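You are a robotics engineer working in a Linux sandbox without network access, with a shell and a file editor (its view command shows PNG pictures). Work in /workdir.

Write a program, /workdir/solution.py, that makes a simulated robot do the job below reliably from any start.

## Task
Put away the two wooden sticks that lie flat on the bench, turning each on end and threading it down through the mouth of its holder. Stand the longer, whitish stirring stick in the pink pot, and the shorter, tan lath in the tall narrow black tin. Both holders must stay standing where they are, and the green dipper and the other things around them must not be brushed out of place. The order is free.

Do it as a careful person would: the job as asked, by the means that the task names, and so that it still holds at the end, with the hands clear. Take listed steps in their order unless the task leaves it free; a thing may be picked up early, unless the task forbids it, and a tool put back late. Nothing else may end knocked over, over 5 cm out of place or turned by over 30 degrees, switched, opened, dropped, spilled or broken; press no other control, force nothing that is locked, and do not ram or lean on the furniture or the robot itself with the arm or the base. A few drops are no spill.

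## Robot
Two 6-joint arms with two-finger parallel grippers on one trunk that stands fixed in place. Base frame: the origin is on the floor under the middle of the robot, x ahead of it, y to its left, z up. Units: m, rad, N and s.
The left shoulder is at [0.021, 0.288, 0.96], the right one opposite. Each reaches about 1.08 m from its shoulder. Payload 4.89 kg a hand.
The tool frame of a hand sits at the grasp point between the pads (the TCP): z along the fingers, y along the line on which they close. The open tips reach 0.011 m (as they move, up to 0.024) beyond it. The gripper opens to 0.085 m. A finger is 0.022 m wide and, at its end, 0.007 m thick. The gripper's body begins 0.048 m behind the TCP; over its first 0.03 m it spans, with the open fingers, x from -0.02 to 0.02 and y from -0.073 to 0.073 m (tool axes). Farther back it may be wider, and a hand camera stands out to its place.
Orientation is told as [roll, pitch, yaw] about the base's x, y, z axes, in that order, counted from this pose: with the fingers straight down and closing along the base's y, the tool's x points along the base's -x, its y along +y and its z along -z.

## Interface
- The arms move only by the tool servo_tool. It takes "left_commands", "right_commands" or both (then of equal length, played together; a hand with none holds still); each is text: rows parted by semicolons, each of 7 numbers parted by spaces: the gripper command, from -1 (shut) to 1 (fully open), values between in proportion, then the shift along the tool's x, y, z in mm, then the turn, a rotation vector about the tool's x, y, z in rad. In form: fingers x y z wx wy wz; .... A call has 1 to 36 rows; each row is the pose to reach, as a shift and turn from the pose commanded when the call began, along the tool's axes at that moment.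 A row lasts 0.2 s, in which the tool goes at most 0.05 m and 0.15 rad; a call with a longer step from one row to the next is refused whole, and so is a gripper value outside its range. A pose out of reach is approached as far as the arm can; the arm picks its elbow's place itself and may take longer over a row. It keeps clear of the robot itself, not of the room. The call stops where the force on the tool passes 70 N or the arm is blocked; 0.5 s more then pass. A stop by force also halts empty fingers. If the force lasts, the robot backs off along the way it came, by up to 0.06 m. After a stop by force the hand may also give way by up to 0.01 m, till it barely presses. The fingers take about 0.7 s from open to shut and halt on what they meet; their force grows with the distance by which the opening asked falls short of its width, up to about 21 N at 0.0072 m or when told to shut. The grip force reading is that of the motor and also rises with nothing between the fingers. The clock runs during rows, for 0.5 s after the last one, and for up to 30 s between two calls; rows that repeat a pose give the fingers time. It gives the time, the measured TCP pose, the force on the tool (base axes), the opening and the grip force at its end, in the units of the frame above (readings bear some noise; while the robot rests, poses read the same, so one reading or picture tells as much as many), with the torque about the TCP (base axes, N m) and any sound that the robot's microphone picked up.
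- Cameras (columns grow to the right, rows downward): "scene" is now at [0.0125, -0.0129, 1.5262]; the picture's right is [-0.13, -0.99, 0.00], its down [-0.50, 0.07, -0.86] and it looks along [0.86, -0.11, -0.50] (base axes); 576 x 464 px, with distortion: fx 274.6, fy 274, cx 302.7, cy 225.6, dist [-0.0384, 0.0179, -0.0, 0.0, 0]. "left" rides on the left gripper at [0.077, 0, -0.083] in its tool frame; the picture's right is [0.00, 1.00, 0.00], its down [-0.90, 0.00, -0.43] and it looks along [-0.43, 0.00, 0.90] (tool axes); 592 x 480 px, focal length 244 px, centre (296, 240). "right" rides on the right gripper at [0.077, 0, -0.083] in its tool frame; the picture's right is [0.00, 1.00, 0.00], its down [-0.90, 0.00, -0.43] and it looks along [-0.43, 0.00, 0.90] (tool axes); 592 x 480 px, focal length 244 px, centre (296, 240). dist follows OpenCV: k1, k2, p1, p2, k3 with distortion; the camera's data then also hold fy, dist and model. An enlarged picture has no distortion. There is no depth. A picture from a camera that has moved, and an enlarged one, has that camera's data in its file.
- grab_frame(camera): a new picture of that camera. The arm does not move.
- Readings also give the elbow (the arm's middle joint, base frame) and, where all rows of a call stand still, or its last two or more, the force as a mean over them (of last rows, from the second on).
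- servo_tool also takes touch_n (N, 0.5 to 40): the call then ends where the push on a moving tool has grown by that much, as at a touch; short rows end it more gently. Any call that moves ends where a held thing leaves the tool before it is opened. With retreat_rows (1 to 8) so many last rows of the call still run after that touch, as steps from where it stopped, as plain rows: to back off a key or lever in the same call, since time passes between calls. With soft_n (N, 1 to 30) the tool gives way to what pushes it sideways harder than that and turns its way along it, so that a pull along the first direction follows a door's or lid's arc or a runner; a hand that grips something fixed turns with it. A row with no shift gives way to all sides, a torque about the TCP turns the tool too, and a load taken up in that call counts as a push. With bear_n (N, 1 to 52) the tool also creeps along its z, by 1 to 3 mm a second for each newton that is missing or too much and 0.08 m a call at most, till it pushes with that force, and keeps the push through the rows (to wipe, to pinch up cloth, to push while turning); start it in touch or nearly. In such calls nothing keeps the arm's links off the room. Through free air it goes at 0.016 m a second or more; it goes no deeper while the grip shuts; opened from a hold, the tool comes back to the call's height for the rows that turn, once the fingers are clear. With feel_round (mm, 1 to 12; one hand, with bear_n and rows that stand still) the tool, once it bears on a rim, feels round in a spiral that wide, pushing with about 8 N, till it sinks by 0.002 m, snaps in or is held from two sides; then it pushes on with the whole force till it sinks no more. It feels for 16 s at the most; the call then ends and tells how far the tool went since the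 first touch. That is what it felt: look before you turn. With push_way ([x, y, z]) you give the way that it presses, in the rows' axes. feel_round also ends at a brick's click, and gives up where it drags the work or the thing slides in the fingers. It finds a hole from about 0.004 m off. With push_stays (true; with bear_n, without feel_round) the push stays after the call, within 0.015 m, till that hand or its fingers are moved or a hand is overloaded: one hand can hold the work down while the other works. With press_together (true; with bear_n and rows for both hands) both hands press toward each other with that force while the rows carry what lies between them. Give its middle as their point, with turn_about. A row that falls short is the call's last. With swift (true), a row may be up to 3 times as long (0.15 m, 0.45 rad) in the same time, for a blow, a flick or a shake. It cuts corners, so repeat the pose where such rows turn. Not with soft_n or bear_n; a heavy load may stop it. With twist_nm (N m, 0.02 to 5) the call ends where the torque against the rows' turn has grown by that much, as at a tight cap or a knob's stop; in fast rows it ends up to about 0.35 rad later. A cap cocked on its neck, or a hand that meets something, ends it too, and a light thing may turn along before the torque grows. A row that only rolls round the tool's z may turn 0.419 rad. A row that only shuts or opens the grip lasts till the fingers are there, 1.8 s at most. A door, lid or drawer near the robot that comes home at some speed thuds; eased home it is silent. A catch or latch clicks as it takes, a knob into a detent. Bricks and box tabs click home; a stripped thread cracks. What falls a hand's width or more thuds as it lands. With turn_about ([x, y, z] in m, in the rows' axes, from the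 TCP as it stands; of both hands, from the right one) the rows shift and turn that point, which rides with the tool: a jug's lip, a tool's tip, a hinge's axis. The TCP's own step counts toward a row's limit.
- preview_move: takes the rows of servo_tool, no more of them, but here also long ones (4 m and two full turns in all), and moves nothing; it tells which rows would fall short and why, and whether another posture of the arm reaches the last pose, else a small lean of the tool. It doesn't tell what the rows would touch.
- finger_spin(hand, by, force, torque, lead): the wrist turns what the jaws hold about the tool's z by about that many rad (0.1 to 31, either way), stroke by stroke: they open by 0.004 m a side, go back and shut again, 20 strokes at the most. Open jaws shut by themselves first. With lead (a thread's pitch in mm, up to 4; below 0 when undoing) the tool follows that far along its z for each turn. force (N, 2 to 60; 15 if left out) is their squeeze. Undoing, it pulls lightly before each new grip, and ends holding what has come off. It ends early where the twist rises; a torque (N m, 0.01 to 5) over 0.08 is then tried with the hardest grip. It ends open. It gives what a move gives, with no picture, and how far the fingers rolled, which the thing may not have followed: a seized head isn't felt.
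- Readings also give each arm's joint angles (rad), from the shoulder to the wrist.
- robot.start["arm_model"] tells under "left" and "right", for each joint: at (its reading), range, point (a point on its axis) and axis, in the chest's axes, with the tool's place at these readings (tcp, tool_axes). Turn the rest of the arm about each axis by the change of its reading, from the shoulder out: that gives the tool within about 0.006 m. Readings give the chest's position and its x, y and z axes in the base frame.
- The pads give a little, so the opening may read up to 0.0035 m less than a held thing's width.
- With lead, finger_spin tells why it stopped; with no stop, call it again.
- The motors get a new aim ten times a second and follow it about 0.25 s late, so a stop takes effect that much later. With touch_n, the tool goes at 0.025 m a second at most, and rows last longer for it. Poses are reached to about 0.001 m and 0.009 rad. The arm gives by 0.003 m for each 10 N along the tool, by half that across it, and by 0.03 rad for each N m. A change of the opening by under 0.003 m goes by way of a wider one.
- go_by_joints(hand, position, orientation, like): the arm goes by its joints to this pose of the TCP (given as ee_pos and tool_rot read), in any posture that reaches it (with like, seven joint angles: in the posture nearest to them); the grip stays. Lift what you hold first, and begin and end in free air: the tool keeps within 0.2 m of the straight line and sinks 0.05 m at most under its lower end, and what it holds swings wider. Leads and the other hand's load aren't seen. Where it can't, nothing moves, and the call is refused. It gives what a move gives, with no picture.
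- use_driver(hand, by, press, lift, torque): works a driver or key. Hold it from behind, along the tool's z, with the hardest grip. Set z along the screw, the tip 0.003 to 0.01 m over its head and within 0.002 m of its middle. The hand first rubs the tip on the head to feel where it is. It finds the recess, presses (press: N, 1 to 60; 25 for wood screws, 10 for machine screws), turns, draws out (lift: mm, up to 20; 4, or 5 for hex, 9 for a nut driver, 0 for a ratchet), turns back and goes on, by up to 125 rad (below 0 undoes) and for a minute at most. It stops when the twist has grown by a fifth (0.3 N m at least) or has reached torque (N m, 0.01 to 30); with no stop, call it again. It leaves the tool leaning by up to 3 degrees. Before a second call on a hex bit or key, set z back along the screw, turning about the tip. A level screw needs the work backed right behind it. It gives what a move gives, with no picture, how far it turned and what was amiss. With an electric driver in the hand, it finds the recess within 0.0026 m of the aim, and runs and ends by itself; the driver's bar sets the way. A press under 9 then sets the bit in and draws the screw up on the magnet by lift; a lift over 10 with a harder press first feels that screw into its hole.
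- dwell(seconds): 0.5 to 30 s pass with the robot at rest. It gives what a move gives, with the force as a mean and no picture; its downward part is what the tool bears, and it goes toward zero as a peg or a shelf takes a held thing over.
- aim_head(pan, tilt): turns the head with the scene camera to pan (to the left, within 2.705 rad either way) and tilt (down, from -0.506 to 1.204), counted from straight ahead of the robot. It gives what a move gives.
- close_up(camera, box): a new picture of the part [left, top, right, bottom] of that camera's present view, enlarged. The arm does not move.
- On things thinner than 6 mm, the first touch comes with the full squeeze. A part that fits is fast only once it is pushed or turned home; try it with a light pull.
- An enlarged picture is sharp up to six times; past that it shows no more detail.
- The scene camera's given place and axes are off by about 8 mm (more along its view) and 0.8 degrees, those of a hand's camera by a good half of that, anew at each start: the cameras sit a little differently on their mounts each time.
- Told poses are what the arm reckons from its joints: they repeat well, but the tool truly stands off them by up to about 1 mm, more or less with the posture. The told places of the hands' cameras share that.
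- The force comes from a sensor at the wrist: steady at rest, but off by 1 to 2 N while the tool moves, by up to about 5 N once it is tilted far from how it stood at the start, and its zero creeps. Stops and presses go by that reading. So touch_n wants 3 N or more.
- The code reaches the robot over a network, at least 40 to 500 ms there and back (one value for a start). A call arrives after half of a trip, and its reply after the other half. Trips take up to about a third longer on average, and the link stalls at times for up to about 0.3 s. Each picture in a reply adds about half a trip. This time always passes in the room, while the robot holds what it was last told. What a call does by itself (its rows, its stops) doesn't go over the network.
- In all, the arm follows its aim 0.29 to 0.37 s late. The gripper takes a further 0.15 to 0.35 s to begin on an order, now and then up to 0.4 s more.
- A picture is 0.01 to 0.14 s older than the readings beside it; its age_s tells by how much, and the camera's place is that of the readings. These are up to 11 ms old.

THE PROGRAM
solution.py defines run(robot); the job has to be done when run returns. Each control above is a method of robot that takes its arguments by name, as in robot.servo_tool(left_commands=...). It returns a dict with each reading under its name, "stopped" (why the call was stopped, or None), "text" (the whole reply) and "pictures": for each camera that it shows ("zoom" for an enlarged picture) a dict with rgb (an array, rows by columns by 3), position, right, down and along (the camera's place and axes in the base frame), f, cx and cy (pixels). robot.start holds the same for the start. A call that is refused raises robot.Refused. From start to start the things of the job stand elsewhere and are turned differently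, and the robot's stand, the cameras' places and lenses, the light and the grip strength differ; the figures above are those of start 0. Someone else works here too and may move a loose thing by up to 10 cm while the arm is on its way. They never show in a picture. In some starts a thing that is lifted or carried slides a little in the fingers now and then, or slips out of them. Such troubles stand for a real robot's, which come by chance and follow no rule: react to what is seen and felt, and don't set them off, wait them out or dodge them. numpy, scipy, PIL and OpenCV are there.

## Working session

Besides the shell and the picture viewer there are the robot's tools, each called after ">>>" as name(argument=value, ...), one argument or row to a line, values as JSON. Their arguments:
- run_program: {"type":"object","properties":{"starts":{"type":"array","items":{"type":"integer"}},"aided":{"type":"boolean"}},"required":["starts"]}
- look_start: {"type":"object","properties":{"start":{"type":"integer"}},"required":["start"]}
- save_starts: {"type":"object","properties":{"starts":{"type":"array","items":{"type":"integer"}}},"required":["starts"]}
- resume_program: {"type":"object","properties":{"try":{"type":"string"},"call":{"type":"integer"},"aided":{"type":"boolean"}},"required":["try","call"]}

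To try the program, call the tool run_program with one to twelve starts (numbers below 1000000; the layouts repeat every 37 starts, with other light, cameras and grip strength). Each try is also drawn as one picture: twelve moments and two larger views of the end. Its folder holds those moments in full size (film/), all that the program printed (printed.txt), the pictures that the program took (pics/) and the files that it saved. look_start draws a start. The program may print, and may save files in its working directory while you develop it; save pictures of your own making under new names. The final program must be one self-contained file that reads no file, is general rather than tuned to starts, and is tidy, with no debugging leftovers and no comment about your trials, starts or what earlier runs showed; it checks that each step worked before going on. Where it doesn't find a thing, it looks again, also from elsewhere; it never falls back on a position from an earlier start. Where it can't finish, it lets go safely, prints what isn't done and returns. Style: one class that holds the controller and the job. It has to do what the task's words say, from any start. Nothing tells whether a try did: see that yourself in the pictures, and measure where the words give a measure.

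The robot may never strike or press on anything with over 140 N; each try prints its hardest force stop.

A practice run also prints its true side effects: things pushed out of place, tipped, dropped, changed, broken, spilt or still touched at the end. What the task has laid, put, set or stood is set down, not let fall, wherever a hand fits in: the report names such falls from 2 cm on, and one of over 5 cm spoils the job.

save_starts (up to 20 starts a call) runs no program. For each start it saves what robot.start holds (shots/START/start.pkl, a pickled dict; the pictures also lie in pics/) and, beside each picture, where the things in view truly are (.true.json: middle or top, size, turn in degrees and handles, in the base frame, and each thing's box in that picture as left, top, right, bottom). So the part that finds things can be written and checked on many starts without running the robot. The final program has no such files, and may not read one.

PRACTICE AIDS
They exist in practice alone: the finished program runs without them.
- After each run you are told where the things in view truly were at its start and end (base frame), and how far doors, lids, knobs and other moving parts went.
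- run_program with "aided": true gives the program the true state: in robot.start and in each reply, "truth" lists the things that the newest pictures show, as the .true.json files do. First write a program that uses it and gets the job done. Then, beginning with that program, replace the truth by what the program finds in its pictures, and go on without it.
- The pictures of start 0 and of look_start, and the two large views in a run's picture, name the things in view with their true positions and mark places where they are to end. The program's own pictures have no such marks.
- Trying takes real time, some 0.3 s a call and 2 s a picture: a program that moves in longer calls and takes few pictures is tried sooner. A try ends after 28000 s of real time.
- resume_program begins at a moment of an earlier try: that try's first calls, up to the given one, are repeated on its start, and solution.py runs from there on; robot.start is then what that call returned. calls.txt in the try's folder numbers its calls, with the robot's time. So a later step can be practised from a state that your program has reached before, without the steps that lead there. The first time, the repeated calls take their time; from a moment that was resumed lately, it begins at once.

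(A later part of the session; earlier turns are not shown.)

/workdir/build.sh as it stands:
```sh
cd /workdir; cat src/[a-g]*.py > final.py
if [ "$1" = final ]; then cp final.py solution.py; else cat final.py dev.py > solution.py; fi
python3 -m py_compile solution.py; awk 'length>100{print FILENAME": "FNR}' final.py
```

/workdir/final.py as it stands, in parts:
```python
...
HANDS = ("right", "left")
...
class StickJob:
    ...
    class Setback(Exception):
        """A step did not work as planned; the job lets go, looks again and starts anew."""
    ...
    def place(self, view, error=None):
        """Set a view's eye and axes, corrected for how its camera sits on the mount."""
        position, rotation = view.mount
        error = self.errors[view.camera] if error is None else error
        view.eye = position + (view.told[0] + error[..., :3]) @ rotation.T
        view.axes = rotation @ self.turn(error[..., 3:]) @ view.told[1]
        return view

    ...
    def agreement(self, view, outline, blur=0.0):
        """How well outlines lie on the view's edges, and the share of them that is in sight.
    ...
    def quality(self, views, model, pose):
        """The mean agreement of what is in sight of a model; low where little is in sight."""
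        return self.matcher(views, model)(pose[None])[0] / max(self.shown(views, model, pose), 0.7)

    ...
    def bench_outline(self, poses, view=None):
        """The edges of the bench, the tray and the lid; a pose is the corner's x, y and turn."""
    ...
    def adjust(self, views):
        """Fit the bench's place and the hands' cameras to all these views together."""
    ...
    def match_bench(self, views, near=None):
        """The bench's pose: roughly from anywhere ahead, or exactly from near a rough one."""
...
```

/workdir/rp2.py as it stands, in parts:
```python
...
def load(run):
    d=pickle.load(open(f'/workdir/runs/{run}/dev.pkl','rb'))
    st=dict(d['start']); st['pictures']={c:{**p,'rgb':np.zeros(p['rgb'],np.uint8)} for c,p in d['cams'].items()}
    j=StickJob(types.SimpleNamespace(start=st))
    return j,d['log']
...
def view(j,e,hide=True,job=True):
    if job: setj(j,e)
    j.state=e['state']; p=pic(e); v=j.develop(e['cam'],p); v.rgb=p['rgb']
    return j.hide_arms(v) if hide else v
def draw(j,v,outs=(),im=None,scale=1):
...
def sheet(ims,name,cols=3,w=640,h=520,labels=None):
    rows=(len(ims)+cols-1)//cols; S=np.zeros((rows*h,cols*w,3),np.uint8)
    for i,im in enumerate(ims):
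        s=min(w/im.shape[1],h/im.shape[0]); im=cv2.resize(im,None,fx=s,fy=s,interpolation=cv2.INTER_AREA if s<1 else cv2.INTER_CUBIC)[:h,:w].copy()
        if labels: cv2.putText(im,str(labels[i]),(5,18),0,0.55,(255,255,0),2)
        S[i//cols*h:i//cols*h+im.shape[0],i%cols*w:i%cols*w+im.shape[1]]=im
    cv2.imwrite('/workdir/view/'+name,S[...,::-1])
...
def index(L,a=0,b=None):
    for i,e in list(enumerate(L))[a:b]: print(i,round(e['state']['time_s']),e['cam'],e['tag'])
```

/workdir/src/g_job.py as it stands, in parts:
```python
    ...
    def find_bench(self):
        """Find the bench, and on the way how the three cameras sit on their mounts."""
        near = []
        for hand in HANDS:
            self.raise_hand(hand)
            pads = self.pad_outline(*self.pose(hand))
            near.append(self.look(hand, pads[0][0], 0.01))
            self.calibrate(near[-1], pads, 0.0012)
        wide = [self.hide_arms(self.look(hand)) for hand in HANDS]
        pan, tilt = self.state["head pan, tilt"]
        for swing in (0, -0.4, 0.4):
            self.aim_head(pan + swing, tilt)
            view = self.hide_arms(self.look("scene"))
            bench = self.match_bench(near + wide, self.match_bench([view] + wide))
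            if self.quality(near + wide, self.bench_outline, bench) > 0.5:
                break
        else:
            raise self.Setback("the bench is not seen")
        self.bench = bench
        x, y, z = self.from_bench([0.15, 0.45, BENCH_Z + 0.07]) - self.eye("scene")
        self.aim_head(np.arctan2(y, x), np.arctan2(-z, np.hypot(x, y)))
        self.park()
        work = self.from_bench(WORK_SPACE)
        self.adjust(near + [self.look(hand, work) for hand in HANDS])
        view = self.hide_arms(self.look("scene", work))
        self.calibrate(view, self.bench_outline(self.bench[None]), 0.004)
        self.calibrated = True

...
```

>>> run_program(
  starts=[1493,1484,1485,1486,1487,1491,1492,1495,1496,1497,1498,1499],
)

```text
start 1493: the program ran to its end; ended at 220 s after 106 calls; force stops 0; side effects: none; picture: runs/015_start1493/film.png
truly, at the start (base frame, m): stirring stick middle [0.704, -0.18, 0.858], turned -98.0 degrees; wooden lath middle [0.843, -0.478, 0.858], turned 169.0 degrees; dark tin top [0.708, 0.094, 0.854], turned 93.0 degrees; green dipper middle [0.952, -0.028, 1.014], turned 122.0 degrees; tall tin middle [0.708, 0.094, 0.935], turned 93.0 degrees; pink pot middle [0.768, 0.201, 0.925], turned 0.0 degrees; grey rag middle [0.949, -0.214, 1.017], turned -120.0 degrees; ladle middle [0.731, 0.431, 0.973], turned 99.0 degrees
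truly, at the end (base frame, m): stirring stick middle [0.765, 0.202, 0.979], turned 3.0 degrees; wooden lath middle [0.708, 0.095, 0.954], turned 141.0 degrees; dark tin top [0.708, 0.094, 0.854], turned 93.0 degrees; green dipper middle [0.952, -0.028, 1.014], turned 122.0 degrees; grey rag middle [0.949, -0.214, 1.017], turned -120.0 degrees; ladle middle [0.731, 0.431, 0.973], turned 99.0 degrees; pink pot middle [0.768, 0.201, 0.925], turned 0.0 degrees; tall tin middle [0.708, 0.094, 0.935], turned 93.0 degrees
Done: the lath stands in the tin.
Done: the stirring stick stands in the pot.

start 1484: the program ran to its end; ended at 235 s after 109 calls; force stops 0; side effects: none; picture: runs/015_start1484/film.png
truly, at the start (base frame, m): stirring stick middle [0.751, -0.184, 0.858], turned 43.0 degrees; pink pot top [0.78, 0.169, 0.854], turned 119.0 degrees; wooden lath middle [0.812, -0.453, 0.858], turned -83.0 degrees; dark tin top [0.774, -0.021, 0.854], turned 152.0 degrees; green dipper middle [0.952, -0.028, 1.014], turned 122.0 degrees; pink pot middle [0.78, 0.169, 0.925], turned 119.0 degrees; tall tin middle [0.774, -0.021, 0.935], turned 152.0 degrees; ladle middle [0.731, 0.431, 0.973], turned 99.0 degrees
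truly, at the end (base frame, m): stirring stick middle [0.779, 0.169, 0.979], turned 62.0 degrees; wooden lath middle [0.773, -0.02, 0.954], turned -125.0 degrees; dark tin top [0.774, -0.021, 0.854], turned 152.0 degrees; green dipper middle [0.952, -0.028, 1.014], turned 122.0 degrees; grey rag middle [0.949, -0.214, 1.017], turned -120.0 degrees; ladle middle [0.731, 0.431, 0.973], turned 99.0 degrees; pink pot middle [0.78, 0.169, 0.925], turned 119.0 degrees; tall tin middle [0.774, -0.021, 0.935], turned 152.0 degrees
Setback: the stirring stick is not in the fingers.
Done: the lath stands in the tin.
Done: the stirring stick stands in the pot.

start 1485: the program ran to its end; ended at 218 s after 104 calls; force stops 0; side effects: none; picture: runs/015_start1485/film.png
truly, at the start (base frame, m): stirring stick middle [0.757, -0.228, 0.858], turned 103.0 degrees; wooden lath middle [0.813, -0.465, 0.858], turned -30.0 degrees; dark tin top [0.75, 0.033, 0.854], turned -68.0 degrees; green dipper middle [0.952, -0.028, 1.014], turned 122.0 degrees; pink pot middle [0.75, 0.198, 0.925], turned -163.0 degrees; tall tin middle [0.75, 0.033, 0.935], turned -68.0 degrees; ladle middle [0.731, 0.431, 0.973], turned 99.0 degrees; slurry basin middle [0.783, 0.497, 0.959], turned -90.0 degrees
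truly, at the end (base frame, m): stirring stick middle [0.748, 0.198, 0.979], turned 54.0 degrees; pink pot top [0.75, 0.198, 0.854], turned -163.0 degrees; wooden lath middle [0.749, 0.034, 0.954], turned -57.0 degrees; dark tin top [0.75, 0.033, 0.854], turned -68.0 degrees; green dipper middle [0.952, -0.028, 1.014], turned 122.0 degrees; grey rag middle [0.949, -0.214, 1.017], turned -120.0 degrees; pink pot middle [0.75, 0.198, 0.925], turned -163.0 degrees; ladle middle [0.731, 0.431, 0.973], turned 99.0 degrees
Setback: the fingers met something on their way to the lath.
Done: the lath stands in the tin.
Done: the stirring stick stands in the pot.

start 1486: the program ran to its end; ended at 246 s after 148 calls; force stops 0; side effects: none; picture: runs/015_start1486/film.png
truly, at the start (base frame, m): stirring stick middle [0.751, -0.263, 0.858], turned 139.0 degrees; pink pot top [0.803, 0.129, 0.854], turned 177.0 degrees; wooden lath middle [0.781, -0.531, 0.858], turned 149.0 degrees; dark tin top [0.779, -0.038, 0.854], turned 146.0 degrees; green dipper middle [0.952, -0.078, 1.014], turned 122.0 degrees; tall tin middle [0.779, -0.038, 0.935], turned 146.0 degrees; pink pot middle [0.803, 0.129, 0.925], turned 177.0 degrees; ladle middle [0.731, 0.382, 0.973], turned 99.0 degrees
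truly, at the end (base frame, m): stirring stick middle [0.803, 0.128, 0.979], turned 56.0 degrees; wooden lath middle [0.779, -0.038, 0.954], turned 27.0 degrees; dark tin top [0.779, -0.038, 0.854], turned 146.0 degrees; green dipper middle [0.952, -0.078, 1.014], turned 122.0 degrees; grey rag middle [0.949, -0.263, 1.017], turned -120.0 degrees; ladle middle [0.731, 0.382, 0.973], turned 99.0 degrees; pink pot middle [0.803, 0.129, 0.925], turned 177.0 degrees
Setback: the lath has been moved.
Setback: the lath is not in the fingers.
Setback: the right arm was stopped in row 23 (right hand): the held thing left the tool; the commanded pose is now the measured one.
Done: the lath stands in the tin.
Done: the stirring stick stands in the pot.

start 1487: the program ran to its end; ended at 218 s after 111 calls; force stops 0; side effects: none; picture: runs/015_start1487/film.png
truly, at the start (base frame, m): stirring stick middle [0.796, -0.197, 0.858], turned 89.0 degrees; wooden lath middle [0.841, -0.41, 0.858], turned 178.0 degrees; dark tin top [0.735, -0.026, 0.854], turned 84.0 degrees; green dipper middle [0.952, -0.028, 1.014], turned 122.0 degrees; pink pot middle [0.776, 0.172, 0.925], turned -163.0 degrees; tall tin middle [0.735, -0.026, 0.935], turned 84.0 degrees; ladle middle [0.731, 0.431, 0.973], turned 99.0 degrees; grey rag middle [0.949, -0.214, 1.017], turned -120.0 degrees; rusty corner iron middle [1.008, 0.005, 1.016], turned -78.0 degrees; grey bottle middle [1.024, 0.247, 1.008], turned -176.0 degrees; slurry basin middle [0.783, 0.497, 0.959], turned -90.0 degrees
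truly, at the end (base frame, m): stirring stick middle [0.779, 0.172, 0.979], turned 53.0 degrees; wooden lath middle [0.737, -0.025, 0.954], turned 44.0 degrees; dark tin top [0.735, -0.026, 0.854], turned 84.0 degrees; green dipper middle [0.952, -0.028, 1.014], turned 122.0 degrees; grey rag middle [0.949, -0.214, 1.017], turned -120.0 degrees; ladle middle [0.731, 0.431, 0.973], turned 99.0 degrees; tall tin middle [0.735, -0.026, 0.935], turned 84.0 degrees; pink pot middle [0.776, 0.172, 0.925], turned -163.0 degrees
Setback: the lath is not in the fingers.
Done: the lath stands in the tin.
Done: the stirring stick stands in the pot.

start 1491: the program ran to its end; ended at 176 s after 105 calls; force stops 0; side effects: none; picture: runs/015_start1491/film.png
truly, at the start (base frame, m): stirring stick middle [0.74, -0.16, 0.858], turned -90.0 degrees; wooden lath middle [0.747, -0.393, 0.858], turned -50.0 degrees; dark tin top [0.769, 0.018, 0.854], turned 159.0 degrees; green dipper middle [0.952, -0.028, 1.014], turned 122.0 degrees; pink pot middle [0.733, 0.197, 0.925], turned 171.0 degrees; tall tin middle [0.769, 0.018, 0.935], turned 159.0 degrees; ladle middle [0.731, 0.431, 0.973], turned 99.0 degrees; slurry basin middle [0.783, 0.497, 0.959], turned -90.0 degrees; grey rag middle [0.949, -0.214, 1.017], turned -120.0 degrees
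truly, at the end (base frame, m): stirring stick middle [0.736, 0.2, 0.979], turned 65.0 degrees; pink pot top [0.733, 0.197, 0.854], turned 171.0 degrees; wooden lath middle [0.77, 0.019, 0.954], turned -127.0 degrees; dark tin top [0.769, 0.018, 0.854], turned 159.0 degrees; green dipper middle [0.952, -0.028, 1.014], turned 122.0 degrees; grey rag middle [0.949, -0.214, 1.017], turned -120.0 degrees; pink pot middle [0.733, 0.197, 0.925], turned 171.0 degrees; ladle middle [0.731, 0.431, 0.973], turned 99.0 degrees
Setback: the lath has been moved.
Done: the lath stands in the tin.
Done: the stirring stick stands in the pot.

start 1492: the program ran to its end; ended at 213 s after 103 calls; force stops 0; side effects: none; picture: runs/015_start1492/film.png
truly, at the start (base frame, m): stirring stick middle [0.771, -0.202, 0.858], turned -50.0 degrees; wooden lath middle [0.829, -0.473, 0.858], turned -146.0 degrees; dark tin top [0.737, 0.041, 0.854], turned 111.0 degrees; green dipper middle [0.952, -0.028, 1.014], turned 122.0 degrees; tall tin middle [0.737, 0.041, 0.935], turned 111.0 degrees; pink pot middle [0.73, 0.172, 0.925], turned -66.0 degrees; grey rag middle [0.949, -0.213, 1.017], turned -120.0 degrees; ladle middle [0.731, 0.432, 0.973], turned 99.0 degrees
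truly, at the end (base frame, m): stirring stick middle [0.732, 0.172, 0.979], turned 18.0 degrees; wooden lath middle [0.737, 0.043, 0.954], turned -59.0 degrees; dark tin top [0.737, 0.041, 0.854], turned 111.0 degrees; green dipper middle [0.952, -0.028, 1.014], turned 122.0 degrees; grey rag middle [0.949, -0.213, 1.017], turned -120.0 degrees; ladle middle [0.731, 0.432, 0.973], turned 99.0 degrees; pink pot middle [0.73, 0.172, 0.925], turned -66.0 degrees
Setback: the lath has been moved.
Done: the lath stands in the tin.
Done: the stirring stick stands in the pot.

start 1495: the program ran to its end; ended at 231 s after 146 calls; force stops 0; side effects: none; picture: runs/015_start1495/film.png
truly, at the start (base frame, m): stirring stick middle [0.813, -0.147, 0.858], turned 81.0 degrees; wooden lath middle [0.825, -0.403, 0.858], turned -110.0 degrees; dark tin top [0.794, 0.044, 0.854], turned 171.0 degrees; green dipper middle [1.002, -0.028, 1.014], turned 122.0 degrees; tall tin middle [0.794, 0.044, 0.935], turned 171.0 degrees; pink pot middle [0.802, 0.176, 0.925], turned -59.0 degrees
truly, at the end (base frame, m): stirring stick middle [0.803, 0.176, 0.979], turned 11.0 degrees; wooden lath middle [0.795, 0.044, 0.954], turned 35.0 degrees; dark tin top [0.794, 0.044, 0.854], turned 171.0 degrees; green dipper middle [1.002, -0.028, 1.014], turned 122.0 degrees; grey rag middle [0.999, -0.214, 1.017], turned -120.0 degrees; ladle middle [0.781, 0.431, 0.973], turned 99.0 degrees; pink pot middle [0.802, 0.176, 0.925], turned -59.0 degrees; tall tin middle [0.794, 0.044, 0.935], turned 171.0 degrees
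Setback: the right arm was stopped in row 13 (right hand): the held thing left the tool; the commanded pose is now the measured one.
Setback: the right arm was stopped in row 14 (right hand): the held thing left the tool; the commanded pose is now the measured one.
Setback: the stirring stick is not in the fingers.
Done: the lath stands in the tin.
Done: the stirring stick stands in the pot.

start 1496: the program ran to its end; ended at 265 s after 148 calls; force stops 0; side effects: none; picture: runs/015_start1496/film.png
truly, at the start (base frame, m): stirring stick middle [0.746, -0.152, 0.858], turned -92.0 degrees; wooden lath middle [0.85, -0.395, 0.858], turned 96.0 degrees; dark tin top [0.814, 0.052, 0.854], turned 47.0 degrees; green dipper middle [1.002, -0.028, 1.014], turned 122.0 degrees; pink pot middle [0.789, 0.207, 0.925], turned -82.0 degrees; tall tin middle [0.814, 0.052, 0.935], turned 47.0 degrees; ladle middle [0.781, 0.432, 0.973], turned 99.0 degrees; grey rag middle [0.999, -0.213, 1.017], turned -120.0 degrees
truly, at the end (base frame, m): stirring stick middle [0.791, 0.208, 0.979], turned 24.0 degrees; pink pot top [0.789, 0.207, 0.854], turned -82.0 degrees; wooden lath middle [0.813, 0.051, 0.954], turned 73.0 degrees; dark tin top [0.814, 0.052, 0.854], turned 47.0 degrees; green dipper middle [1.002, -0.028, 1.014], turned 122.0 degrees; grey rag middle [0.999, -0.213, 1.017], turned -120.0 degrees; pink pot middle [0.789, 0.207, 0.925], turned -82.0 degrees; ladle middle [0.781, 0.432, 0.973], turned 99.0 degrees; tall tin middle [0.814, 0.052, 0.935], turned 47.0 degrees
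Setback: the lath has been moved.
Setback: the right arm was stopped in row 10 (right hand): the held thing left the tool; the commanded pose is now the measured one.
Setback: the left arm was stopped in row 1 (left hand): the held thing left the tool; the commanded pose is now the measured one.
Done: the lath stands in the tin.
Done: the stirring stick stands in the pot.

start 1497: the program ran to its end; ended at 177 s after 90 calls; force stops 0; side effects: none; picture: runs/015_start1497/film.png
truly, at the start (base frame, m): stirring stick middle [0.754, -0.122, 0.858], turned 139.0 degrees; pink pot top [0.78, 0.2, 0.854], turned -90.0 degrees; wooden lath middle [0.734, -0.409, 0.858], turned 129.0 degrees; dark tin top [0.741, 0.087, 0.854], turned 39.0 degrees; green dipper middle [0.952, -0.028, 1.014], turned 122.0 degrees; tall tin middle [0.741, 0.087, 0.935], turned 39.0 degrees; pink pot middle [0.78, 0.2, 0.925], turned -90.0 degrees; ladle middle [0.731, 0.431, 0.973], turned 99.0 degrees; slurry basin middle [0.783, 0.497, 0.959], turned -90.0 degrees; grey rag middle [0.949, -0.214, 1.017], turned -120.0 degrees
truly, at the end (base frame, m): stirring stick middle [0.775, 0.204, 0.979], turned 158.0 degrees; wooden lath middle [0.741, 0.088, 0.954], turned 52.0 degrees; dark tin top [0.741, 0.087, 0.854], turned 39.0 degrees; green dipper middle [0.952, -0.028, 1.014], turned 122.0 degrees; grey rag middle [0.949, -0.214, 1.017], turned -120.0 degrees; ladle middle [0.731, 0.431, 0.973], turned 99.0 degrees; pink pot middle [0.78, 0.2, 0.925], turned -90.0 degrees; tall tin middle [0.741, 0.087, 0.935], turned 39.0 degrees
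Done: the lath stands in the tin.
Done: the stirring stick stands in the pot.

start 1498: the program ran to its end; ended at 220 s after 140 calls; force stops 0; side effects: none; picture: runs/015_start1498/film.png
truly, at the start (base frame, m): stirring stick middle [0.806, -0.225, 0.858], turned -66.0 degrees; wooden lath middle [0.909, -0.457, 0.858], turned 138.0 degrees; dark tin top [0.777, 0.073, 0.854], turned -83.0 degrees; green dipper middle [1.002, -0.028, 1.014], turned 122.0 degrees; tall tin middle [0.777, 0.073, 0.935], turned -83.0 degrees; pink pot middle [0.844, 0.181, 0.925], turned -170.0 degrees; ladle middle [0.781, 0.431, 0.973], turned 99.0 degrees
truly, at the end (base frame, m): stirring stick middle [0.841, 0.182, 0.979], turned 10.0 degrees; wooden lath middle [0.778, 0.073, 0.954], turned 37.0 degrees; dark tin top [0.777, 0.073, 0.854], turned -83.0 degrees; green dipper middle [1.002, -0.028, 1.014], turned 122.0 degrees; grey rag middle [0.999, -0.214, 1.017], turned -120.0 degrees; ladle middle [0.781, 0.431, 0.973], turned 99.0 degrees; pink pot middle [0.844, 0.181, 0.925], turned -170.0 degrees; tall tin middle [0.777, 0.073, 0.935], turned -83.0 degrees
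Setback: the bench is not seen.
Setback: the bench is not seen.
Setback: the bench is not seen.
Done: the lath stands in the tin.
Done: the stirring stick stands in the pot.

start 1499: the program ran to its end; ended at 234 s after 121 calls; force stops 0; side effects: none; picture: runs/015_start1499/film.png
truly, at the start (base frame, m): stirring stick middle [0.766, -0.127, 0.858], turned -68.0 degrees; pink pot top [0.78, 0.2, 0.854], turned -90.0 degrees; wooden lath middle [0.82, -0.461, 0.858], turned -11.0 degrees; dark tin top [0.774, 0.081, 0.854], turned 49.0 degrees; green dipper middle [0.952, -0.028, 1.014], turned 122.0 degrees; pink pot middle [0.78, 0.2, 0.925], turned -90.0 degrees; tall tin middle [0.774, 0.081, 0.935], turned 49.0 degrees; ladle middle [0.731, 0.431, 0.973], turned 99.0 degrees; grey rag middle [0.949, -0.214, 1.017], turned -120.0 degrees; slurry basin middle [0.783, 0.497, 0.959], turned -90.0 degrees
truly, at the end (base frame, m): stirring stick middle [0.78, 0.2, 0.979], turned 4.0 degrees; pink pot top [0.78, 0.2, 0.854], turned -90.0 degrees; wooden lath middle [0.773, 0.082, 0.954], turned -55.0 degrees; dark tin top [0.774, 0.081, 0.854], turned 49.0 degrees; green dipper middle [0.952, -0.028, 1.014], turned 122.0 degrees; grey rag middle [0.949, -0.214, 1.017], turned -120.0 degrees; ladle middle [0.731, 0.431, 0.973], turned 99.0 degrees; pink pot middle [0.78, 0.2, 0.925], turned -90.0 degrees; tall tin middle [0.774, 0.081, 0.935], turned 49.0 degrees
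Setback: the lath has been moved.
Done: the lath stands in the tin.
Done: the stirring stick stands in the pot.
```

```bash
cd /workdir; head -24 runs/015_start1498/notes.txt; grep -h "q bench" runs/01[1245]*/notes.txt | awk '{print $4}' | sort -n | tr '\n' ' '; echo; grep -v "  q " runs/015_start1485/notes.txt | cut -c1-220; echo; grep -v "  q " runs/015_start1496/notes.txt | cut -c1-220
```

```text
10   q bench_ 0.46 [ 0.722 -0.577  0.004]
15   q bench_ 0.46 [ 0.722 -0.577  0.004]
20   q bench_ 0.46 [ 0.722 -0.577  0.004]
20 SETBACK the bench is not seen
32   q bench_ 0.49 [ 0.722 -0.577  0.001]
38   q bench_ 0.49 [ 0.722 -0.578  0.001]
44   q bench_ 0.49 [ 0.722 -0.578  0.001]
44 SETBACK the bench is not seen
56   q bench_ 0.47 [ 0.72  -0.577 -0.   ]
61   q bench_ 0.47 [ 0.72  -0.577 -0.   ]
66   q bench_ 0.47 [ 0.72  -0.577 -0.001]
66 SETBACK the bench is not seen
78   q bench_ 0.51 [ 0.723 -0.577  0.002]
92 SURVEY
92   q holder 0.87 [0.843 0.181]
92   q holder 0.84 [0.776 0.072]
92   q standi 0.21 
92   q standi 0.4 
92   lying [('lath', array([ 0.908, -0.457,  2.421]), 2.37, 0.02), ('stir', array([ 0.804, -0.225,  1.984]), 2.01, 0.026)]
92 PICK lath right [0.02  0.    0.017 0.26  0.   ] 0.021
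120   load True [ 0.017 -0.002  0.02   0.257 -0.003] q [[0.04, 0.49, 0.71], [0.35, 0.64, 0.69]] w 0.02
131   q holder 0.79 [0.776 0.072]
131   load True [ 0.019  0.     0.016  0.255 -0.004] q [[0.83, 0.56, 0.45], [0.85, 0.77, 0.6]] w 0.02
136   q holder 0.75 [0.776 0.072]
0.46 0.46 0.46 0.47 0.47 0.47 0.49 0.49 0.49 0.51 0.54 0.54 0.54 0.55 0.56 0.59 0.6 0.6 0.61 0.62 0.64 0.65 0.66 0.67 0.67 0.68 0.68 0.68 0.68 0.69 0.69 0.69 0.7 0.7 0.7 0.71 0.71 0.72 0.73 0.73 0.74 0.77 0.78 0.79 0.79 0.81 0.81 
28 SURVEY
28   lying [('lath', array([ 0.813, -0.465,  2.626]), 2.49, 0.02), ('stir', array([ 0.757, -0.227,  1.805]), 1.76, 0.026)]
28 PICK lath right [0.02  0.    0.017 0.26  0.   ] 0.02
56   stop right stopped in row 14 (right hand): the force on the t [ 0.733 -0.419  0.89 ] [0.1, -0.6, 0.9]
56 SETBACK the fingers met something on their way to the lath
58 SURVEY
67   lying [('lath', array([ 0.761, -0.403,  2.63 ]), 2.56, 0.02), ('stir', array([ 0.757, -0.227,  1.806]), 1.76, 0.026)]
67 PICK lath right [0.018 0.    0.017 0.    0.   ] 0.024
99   load True [ 0.017 -0.     0.016  0.001  0.004] q [[0.09, 0.39, 0.62], [0.16, 0.52, 0.81]] w 0.02
112   load True [ 0.018 -0.     0.017  0.006  0.013] q [[0.32, 0.64, 0.46], [0.72, 0.88, 0.51]] w 0.02
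119   load True [ 0.018 -0.     0.021  0.003  0.008] q [[0.24, 0.51, 0.36], [0.46, 0.63, 0.5]] w 0.02
130   stop right stopped in row 9 (right hand): the force on the to [0.734 0.025 1.038] [1.5, 2.0, 3.2]
130 LOWER True [-0.001 -0.     0.001]
136 SURVEY
143   lying [('stir', array([ 0.757, -0.227,  1.806]), 1.77, 0.026)]
143 PICK stirring stick right [0.017 0.    0.07  0.    0.   ] 0.03
169   load True [0.015 0.    0.068 0.007 0.002] q [[0.73, 0.53, 0.67], [0.81, 0.6, 0.7]] w 0.0259
182   load True [ 0.019  0.001  0.077 -0.015  0.003] q [[0.35, 0.43, 0.6], [0.77, 0.55, 0.65]] w 0.0259
188   load True [0.02  0.001 0.076 0.014 0.003] q [[0.31, 0.25, 0.62], [0.44, 0.55, 0.65]] w 0.0259
199   stop right stopped in row 8 (right hand): the force on the to [0.737 0.186 1.032] [0.5, 1.7, 3.0]
199 LOWER True [-0.001  0.     0.005]
204 SURVEY
216   lying []
cpu 35

25 SURVEY
25   lying [('lath', array([ 0.851, -0.396,  1.682]), 1.79, 0.02), ('stir', array([ 0.747, -0.15 ,  1.528]), 0.84, 0.026)]
25 PICK lath right [0.02  0.    0.017 0.    0.   ] 0.019
48 SETBACK the lath has been moved
52 SURVEY
58   lying [('lath', array([ 0.891, -0.304,  1.677]), 1.29, 0.02), ('stir', array([ 0.747, -0.15 ,  1.529]), 0.85, 0.026)]
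58 PICK lath right [0.018 0.    0.017 0.    0.   ] 0.021
81   load True [ 0.015 -0.001  0.015  0.005 -0.007] q [[0.81, 0.08, 0.73], [0.79, 0.29, 0.84]] w 0.0199
92   load True [ 0.018  0.001  0.014  0.043 -0.003] q [[0.75, 0.57, 0.44], [0.77, 0.84, 0.51]] w 0.0199
98   load True [ 0.018  0.     0.015  0.042 -0.001] q [[0.5, 0.5, 0.44], [0.5, 0.61, 0.46]] w 0.0199
109   stop right stopped in row 11 (right hand): the force on the t [0.8   0.039 1.041] [0.2, -1.0, -4.1]
109 LOWER True [-0.001  0.     0.   ]
114 SURVEY
120   lying [('stir', array([ 0.746, -0.15 ,  1.533]), 0.73, 0.026)]
120 PICK stirring stick right [0.017 0.    0.07  0.    0.   ] 0.03
144   load True [ 0.015  0.001  0.067 -0.002  0.006] q [[0.95, 0.24, 0.19], [0.9, 0.45, 0.44]] w 0.0261
149   stop right stopped in row 10 (right hand): the held thing lef [ 0.809 -0.101  0.997] [-0.3, -1.3, -1.2]
149 SETBACK the right arm was stopped in row 10 (right hand): the held thing left the tool; the commanded pose is now the measured one
149 SURVEY
154   lying [('stir', array([ 0.76 , -0.151,  1.485]), 0.94, 0.026)]
159 PICK stirring stick left [0.017 0.    0.07  0.    0.   ] 0.03
184   load False [0.017 0.    0.07  0.    0.   ] q [[0.06, 0.03, 0.06], [0.9, 0.47, 0.66]] w 0.0265
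187   stop left stopped in row 1 (left hand): the held thing left  [ 0.765 -0.096  0.915] [-0.3, 0.5, 0.4]
187 SETBACK the left arm was stopped in row 1 (left hand): the held thing left the tool; the commanded pose is now the measured one
191 SURVEY
201   lying [('stir', array([ 0.761, -0.149,  1.493]), 0.94, 0.026)]
201 PICK stirring stick right [0.017 0.    0.07  0.    0.   ] 0.029
224   load True [0.015 0.001 0.068 0.005 0.007] q [[0.85, 0.29, 0.22], [0.9, 0.48, 0.58]] w 0.0261
233   load True [0.016 0.001 0.07  0.009 0.002] q [[0.63, 0.33, 0.57], [0.65, 0.47, 0.6]] w 0.0261
238   load True [0.016 0.    0.07  0.001 0.002] q [[0.46, 0.44, 0.53], [0.52, 0.59, 0.58]] w 0.0261
248   stop right stopped in row 11 (right hand): the force on the t [0.778 0.195 1.035] [0.0, -0.4, -4.8]
248 LOWER True [-0.    -0.     0.002]
253 SURVEY
264   lying []
cpu 52
```

```bash
cd /workdir && cat > t34.py <<'EOF'
from rp2 import *
j,L=load('015_start1498')
index(L,0,8)
fin=[e for e in L if 'survey' in e['tag']][0]['job']; print(fin['errors'],fin['bench'])
vs=[view(j,L[k],hide=k>1) for k in range(5)]
print(L[4]['job']['errors'])
for v in vs: j.place(v)
b=j.match_bench(vs[:4],j.match_bench([vs[4]]+vs[2:4]))
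print(b,[np.round([a[0] for a in j.agreement(v,j.bench_outline(b[None]))],2) for v in vs])
sheet([draw(j,v,[j.bench_outline(b[None])]) for v in vs],'a.png')
j.errors=fin['errors']
for v in vs: j.place(v)
b=fin['bench'];print(b,[np.round([a[0] for a in j.agreement(v,j.bench_outline(b[None]))],2) for v in vs])
EOF
python3 t34.py
```

```text
0 3 right <module> run run find_bench
1 7 left <module> run run find_bench
2 7 right <module> run run find_bench
3 7 left <module> run run find_bench
4 10 scene <module> run run find_bench
5 15 scene <module> run run find_bench
6 20 scene <module> run run find_bench
7 27 right <module> run run find_bench
{'scene': array([-0.0013,  0.0033,  0.0012,  0.    ,  0.0028, -0.0017]), 'right': array([ 0.005 , -0.003 , -0.0075,  0.0037, -0.0095,  0.0009]), 'left': array([ 0.0004, -0.0019,  0.0067, -0.0007,  0.0032, -0.002 ])} [ 0.7259 -0.5777 -0.0014]
{'scene': array([0., 0., 0., 0., 0., 0.]), 'right': array([ 0.0039, -0.0035, -0.0075,  0.0034, -0.0022, -0.0015]), 'left': array([ 0.0004, -0.0019,  0.0069,  0.0012,  0.0023, -0.0028])}
[ 0.7218 -0.5773  0.0036] [array([0.59, 0.97]), array([0.03, 0.68]), array([0.61, 0.83]), array([0.22, 0.64]), array([0.47, 0.99])]
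[ 0.7259 -0.5777 -0.0014] [array([0.74, 0.98]), array([0.33, 0.68]), array([0.67, 0.83]), array([0.48, 0.65]), array([0.77, 0.99])]
```

View /workdir/view/a.png

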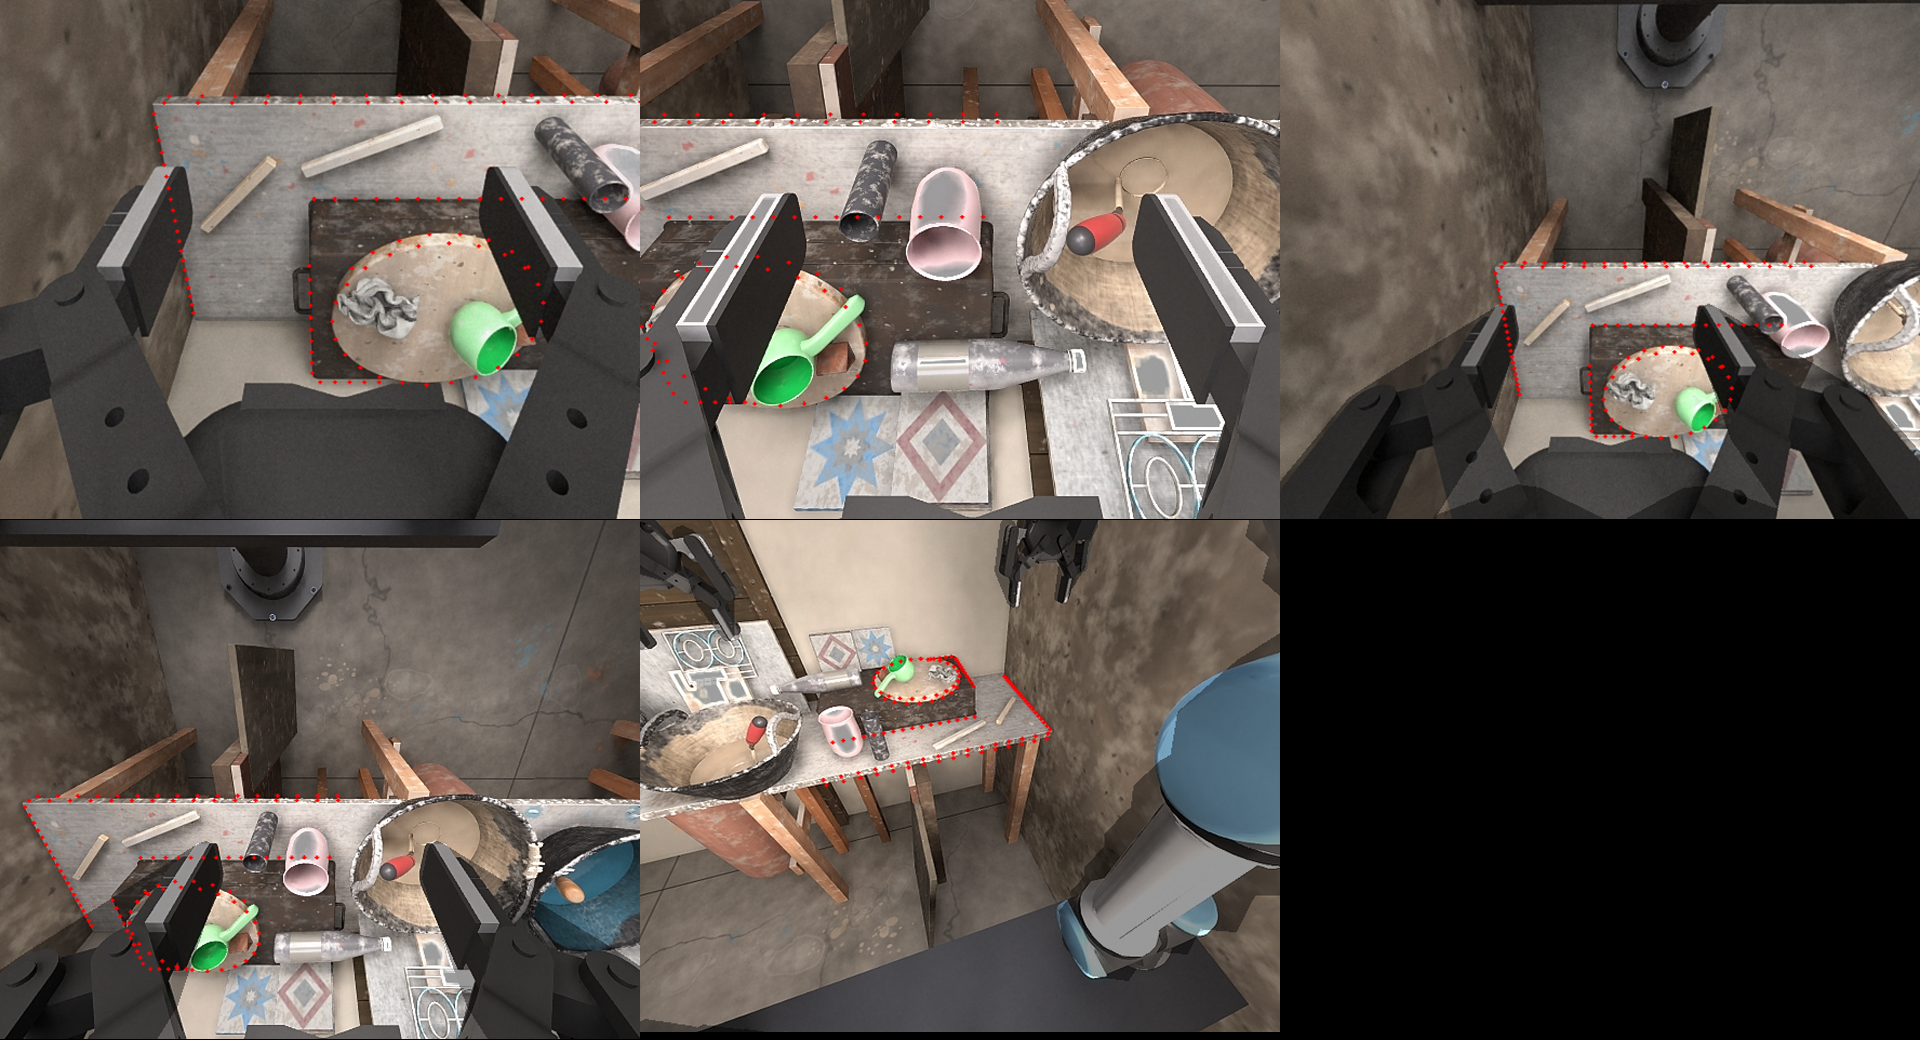

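```bash
cd /workdir && cat > t35.py <<'EOF'
from rp2 import *
runs=sorted(r[5:] for r in glob.glob('runs/01[45]*'))[int(sys.argv[1])::2]
for r in runs:
    j,L=load(r)
    fin=[e for e in L if 'survey' in e['tag']][0]['job']
    vs=[view(j,L[k],hide=k>1) for k in range(5)]
    for v in vs: j.place(v)
    b=j.match_bench(vs[:4],j.match_bench([vs[4]]+vs[2:4]))
    q=j.quality(vs[:4],j.bench_outline,b); wrong=[]
    for off in ([0.09,0,0],[-0.09,0,0],[0,0.09,0],[0,-0.09,0],[0,0.2,0],[0.19,0.25,0],[0,0,0.2]):
        w=j.match_bench(vs[:4],b+off); wrong.append(j.quality(vs[:4],j.bench_outline,w))
    print(r,round(q,2),np.round(wrong,2),np.round((b-fin['bench'])*1000,1),flush=True)
EOF
export OMP_NUM_THREADS=1 OPENBLAS_NUM_THREADS=1; (timeout 560 python3 t35.py 0 > a.txt 2>&1 &  timeout 560 python3 t35.py 1 > b.txt 2>&1; wait); cat a.txt b.txt
```

```text
014_start1102 0.55 [0.55 0.55 0.27 0.54 0.28 0.16 0.4 ] [3.7 3.6 3.6]
014_start1119 0.81 [0.8  0.81 0.45 0.37 0.28 0.2  0.36] [ 0.2 -2.2 -1.5]
014_start1481 0.73 [0.73 0.73 0.46 0.72 0.39 0.15 0.33] [-3.9 -0.5 -0.7]
014_start1483 0.64 [0.6  0.64 0.41 0.64 0.31 0.14 0.24] [ 1.  -0.   0.7]
014_start1490 0.69 [0.6  0.69 0.42 0.46 0.37 0.21 0.24] [-5.1  1.3 -0.4]
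014_start1494 0.62 [0.62 0.62 0.34 0.35 0.3  0.17 0.5 ] [-5.1  1.1 -1.5]
015_start1484 0.71 [0.71 0.71 0.38 0.41 0.32 0.17 0.35] [ 1.6 -2.   2.5]
015_start1486 0.69 [0.69 0.69 0.7  0.69 0.35 0.15 0.3 ] [-1.2 -3.  -3.4]
015_start1491 0.67 [0.67 0.67 0.67 0.46 0.35 0.17 0.47] [-0.8 -2.2 -0.5]
015_start1493 0.79 [0.77 0.78 0.45 0.49 0.43 0.21 0.5 ] [-2.5 -1.9  0.7]
015_start1496 0.69 [0.62 0.69 0.4  0.69 0.36 0.2  0.38] [-5.6  0.3  0.3]
015_start1498 0.47 [0.46 0.46 0.42 0.46 0.22 0.16 0.23] [-4.2  0.3  5.1]
014_start1108 0.66 [0.66 0.66 0.65 0.66 0.29 0.19 0.48] [-3.4  1.2 -1.3]
014_start1480 0.71 [0.71 0.71 0.44 0.51 0.4  0.19 0.39] [-0.5 -2.3 -0.4]
014_start1482 0.69 [0.69 0.69 0.44 0.69 0.37 0.15 0.69] [-1.2 -2.2 -0.1]
014_start1488 0.74 [0.74 0.74 0.46 0.74 0.39 0.18 0.53] [-3.8 -1.3  0.1]
014_start1493 0.78 [0.78 0.78 0.46 0.78 0.43 0.22 0.42] [-3.  -1.9  0.8]
014_start1505 0.71 [0.7  0.71 0.7  0.71 0.35 0.12 0.51] [-3.6 -1.  -1.8]
015_start1485 0.7 [0.69 0.7  0.41 0.42 0.37 0.19 0.33] [-4.8  0.6  1.1]
015_start1487 0.54 [0.54 0.54 0.54 0.34 0.29 0.17 0.4 ] [-3.4 -0.3 -3.6]
015_start1492 0.68 [0.68 0.68 0.43 0.44 0.35 0.19 0.46] [ 1.9 -1.7 -1.2]
015_start1495 0.65 [0.54 0.65 0.41 0.65 0.36 0.15 0.26] [-1.1  2.8 -1.3]
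015_start1497 0.6 [0.6  0.6  0.59 0.6  0.26 0.14 0.6 ] [-1.1 -1.9  2.8]
015_start1499 0.67 [0.67 0.67 0.67 0.45 0.37 0.17 0.39] [-3.1 -5.   1.3]
```

```bash
cd /workdir && python3 - <<'EOF'
p='src/g_job.py'; s=open(p).read()
s=s.replace('''        pan, tilt = self.state["head pan, tilt"]
''','''        pan, tilt = self.robot.start["head pan, tilt"]
''')
s=s.replace('''            bench = self.match_bench(near + wide, self.match_bench([view] + wide))
            if self.quality(near + wide, self.bench_outline, bench) > 0.5:
                break
        else:
            raise self.Setback("the bench is not seen")
        self.bench = bench
''','''            self.bench = self.match_bench(near + wide, self.match_bench([view] + wide))
            self.adjust(near + wide)
            if self.quality(near + wide, self.bench_outline, self.bench) > 0.5:
                break
        else:
            raise self.Setback("the bench is not seen")
''')
open(p,'w').write(s)
EOF
cat > t35.py <<'EOF'
from rp2 import *
runs=sorted(r[5:] for r in glob.glob('runs/01[45]*'))[int(sys.argv[1])::2]
for r in runs:
    j,L=load(r)
    fin=[e for e in L if 'survey' in e['tag']][0]['job']
    vs=[view(j,L[k],hide=k>1) for k in range(5)]
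    e0=dict(j.errors)
    for v in vs: j.place(v)
    b=j.bench=j.match_bench(vs[:4],j.match_bench([vs[4]]+vs[2:4])); t=time.time(); j.adjust(vs[:4]); t=time.time()-t
    q=j.quality(vs[:4],j.bench_outline,j.bench); wrong=[]; d=j.bench-fin['bench']; de=[np.abs(j.errors[h]-fin['errors'][h]).max()*1000 for h in HANDS]
    for off in ([0,0.12,0],[0,-0.12,0]):
        j.errors=dict(e0)
        for v in vs: j.place(v)
        j.bench=j.match_bench(vs[:4],b+off); j.adjust(vs[:4]); wrong.append(j.quality(vs[:4],j.bench_outline,j.bench))
    print(r,round(q,2),np.round(wrong,2),np.round(d*1000,1),np.round(de,1),round(t,1),flush=True)
EOF
export OMP_NUM_THREADS=1 OPENBLAS_NUM_THREADS=1; (timeout 560 python3 t35.py 0 > a.txt 2>&1 &  timeout 560 python3 t35.py 1 > b.txt 2>&1; wait); cat a.txt b.txt
```

```text
014_start1102 0.8 [0.45 0.44] [-0.4  2.3 -0.8] [2.4 1.9] 0.5
014_start1119 0.88 [0.46 0.42] [-1.5 -1.  -1.7] [1.4 1.1] 0.5
014_start1481 0.79 [0.45 0.44] [ 1.1 -0.6  1.5] [1.2 0.8] 0.5
014_start1483 0.67 [0.38 0.39] [0.4 1.8 0.4] [2.4 1.4] 0.5
014_start1490 0.79 [0.44 0.49] [-0.8  1.  -2.1] [1.  0.9] 0.5
014_start1494 0.77 [0.44 0.45] [0.3 0.5 0.8] [1.2 1. ] 0.5
015_start1484 0.81 [0.39 0.44] [ 0.6 -0.2  0.5] [0.8 0.5] 0.5
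015_start1486 0.79 [0.46 0.44] [ 0.1  0.2 -1.1] [0.7 2.6] 0.5
015_start1491 0.78 [0.4  0.45] [0.3 1.2 0.1] [2.5 1.8] 0.5
015_start1493 0.82 [0.48 0.52] [-0.2  0.5  1. ] [0.8 1.6] 0.4
015_start1496 0.77 [0.41 0.46] [0.  1.4 0.5] [1.4 2.3] 0.5
015_start1498 0.72 [0.44 0.4 ] [ 0.9 -0.2  1.1] [0.8 1.4] 0.4
014_start1108 0.84 [0.45 0.49] [ 0.1  2.1 -0.3] [2.3 2.2] 0.4
014_start1480 0.81 [0.46 0.47] [ 0.2  1.2 -0.4] [1.1 1.4] 0.5
014_start1482 0.8 [0.42 0.47] [ 0.7 -0.7  1.4] [1.4 1.3] 0.5
014_start1488 0.78 [0.4  0.45] [-0.4  0.1 -0.1] [0.3 0.4] 0.5
014_start1493 0.82 [0.48 0.52] [-0.3 -0.2  0.8] [0.7 1. ] 0.5
014_start1505 0.77 [0.41 0.44] [-1.3 -0.4 -1.5] [1.5 2.4] 0.5
015_start1485 0.82 [0.46 0.49] [ 0.4  0.1 -0. ] [0.7 1.7] 0.5
015_start1487 0.76 [0.39 0.45] [1.  0.8 1.6] [2.2 1.8] 0.5
015_start1492 0.78 [0.43 0.42] [ 0.3  1.6 -0.3] [2.1 1.2] 0.5
015_start1495 0.74 [0.45 0.43] [-0.5  2.5  0.2] [2.2 1.2] 0.4
015_start1497 0.79 [0.42 0.45] [-1.   0.1 -1. ] [0.5 2.3] 0.5
015_start1499 0.81 [0.45 0.47] [-0.5 -1.4 -1. ] [1.8 2.8] 0.4
```

```bash
cd /workdir && sed -i 's/self.bench_outline, self.bench) > 0.5:/self.bench_outline, self.bench) > 0.55:/' src/g_job.py && python3 - <<'EOF'
import glob,re
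import numpy as np
H=[];
for f in sorted(glob.glob('runs/01[45]*/notes.txt')):
    if '014_start1493' in f: continue
    L=open(f).read().split('\n'); done=[]; cur=None; k=0; T=[];F=[]; hs=[]
    for l in L:
        if 'PICK' in l: cur='lath' if 'lath' in l else 'stir'
        if 'LOWER True' in l: done.append(cur)
        if 'q holder' in l: hs.append(float(l.split()[3]))
        if 'SURVEY' in l or 'ELSEWHERE' in l: k=0
        if 'q standi' in l:
            n=['lath','stir'][k%2]; k+=1
            (T if n in done else F).append(float(l.split()[3]))
    print(f[5:18],'holder min',min(hs),'stand true',T,'false max',max(F),'else',sum('ELSEWHERE' in l for l in L),'idle',sum('IDLE' in l for l in L),'lowerF',sum('LOWER False' in l for l in L), L[-2])
EOF
```

```text
014_start1102 holder min 0.46 stand true [0.72, 0.74, 0.75, 0.7] false max 0.35 else 0 idle 0 lowerF 0 cpu 93
014_start1108 holder min 0.66 stand true [0.64, 0.63, 0.64, 0.63, 0.72] false max 0.38 else 0 idle 0 lowerF 0 cpu 52
014_start1119 holder min 0.57 stand true [0.85, 0.84, 0.77] false max 0.44 else 0 idle 1 lowerF 0 cpu 53
014_start1480 holder min 0.71 stand true [0.61, 0.62, 0.62, 0.68] false max 0.37 else 0 idle 0 lowerF 0 cpu 67
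014_start1481 holder min 0.59 stand true [0.8, 0.79, 0.74] false max 0.37 else 0 idle 0 lowerF 0 cpu 40
014_start1482 holder min 0.64 stand true [0.81, 0.82, 0.72] false max 0.42 else 0 idle 0 lowerF 0 cpu 48
014_start1483 holder min 0.56 stand true [0.68, 0.66, 0.79] false max 0.36 else 0 idle 0 lowerF 0 cpu 51
014_start1488 holder min 0.67 stand true [0.73, 0.72, 0.73, 0.74] false max 0.41 else 0 idle 0 lowerF 0 cpu 51
014_start1490 holder min 0.76 stand true [0.77, 0.77, 0.83] false max 0.39 else 0 idle 0 lowerF 0 cpu 61
014_start1494 holder min 0.54 stand true [0.82, 0.83, 0.85, 0.81] false max 0.41 else 0 idle 0 lowerF 0 cpu 47
014_start1505 holder min 0.66 stand true [0.8, 0.75, 0.76, 0.81] false max 0.5 else 0 idle 0 lowerF 0 cpu 57
015_start1484 holder min 0.72 stand true [0.77, 0.78, 0.75, 0.71] false max 0.36 else 0 idle 0 lowerF 0 cpu 35
015_start1485 holder min 0.68 stand true [0.75, 0.75, 0.71] false max 0.48 else 0 idle 0 lowerF 0 cpu 35
015_start1486 holder min 0.65 stand true [0.84, 0.84, 0.84, 0.72] false max 0.39 else 0 idle 0 lowerF 0 cpu 46
015_start1487 holder min 0.68 stand true [0.7, 0.7, 0.75] false max 0.31 else 0 idle 0 lowerF 0 cpu 36
015_start1491 holder min 0.68 stand true [0.84, 0.85, 0.84] false max 0.49 else 0 idle 0 lowerF 0 cpu 37
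015_start1492 holder min 0.62 stand true [0.79, 0.78, 0.82] false max 0.41 else 0 idle 0 lowerF 0 cpu 35
015_start1493 holder min 0.66 stand true [0.68, 0.68, 0.75] false max 0.39 else 0 idle 0 lowerF 0 cpu 40
015_start1495 holder min 0.66 stand true [0.76, 0.75, 0.77, 0.76, 0.78, 0.77] false max 0.45 else 0 idle 0 lowerF 0 cpu 50
015_start1496 holder min 0.64 stand true [0.74, 0.76, 0.77, 0.77, 0.74] false max 0.43 else 0 idle 0 lowerF 0 cpu 52
015_start1497 holder min 0.69 stand true [0.65, 0.65, 0.78] false max 0.38 else 0 idle 0 lowerF 0 cpu 29
015_start1498 holder min 0.75 stand true [0.76, 0.77, 0.84] false max 0.4 else 0 idle 0 lowerF 0 cpu 59
015_start1499 holder min 0.64 stand true [0.82, 0.81, 0.81] false max 0.42 else 0 idle 0 lowerF 0 cpu 54
```

```bash
cd /workdir && bash build.sh
```

```text
(no output)
```

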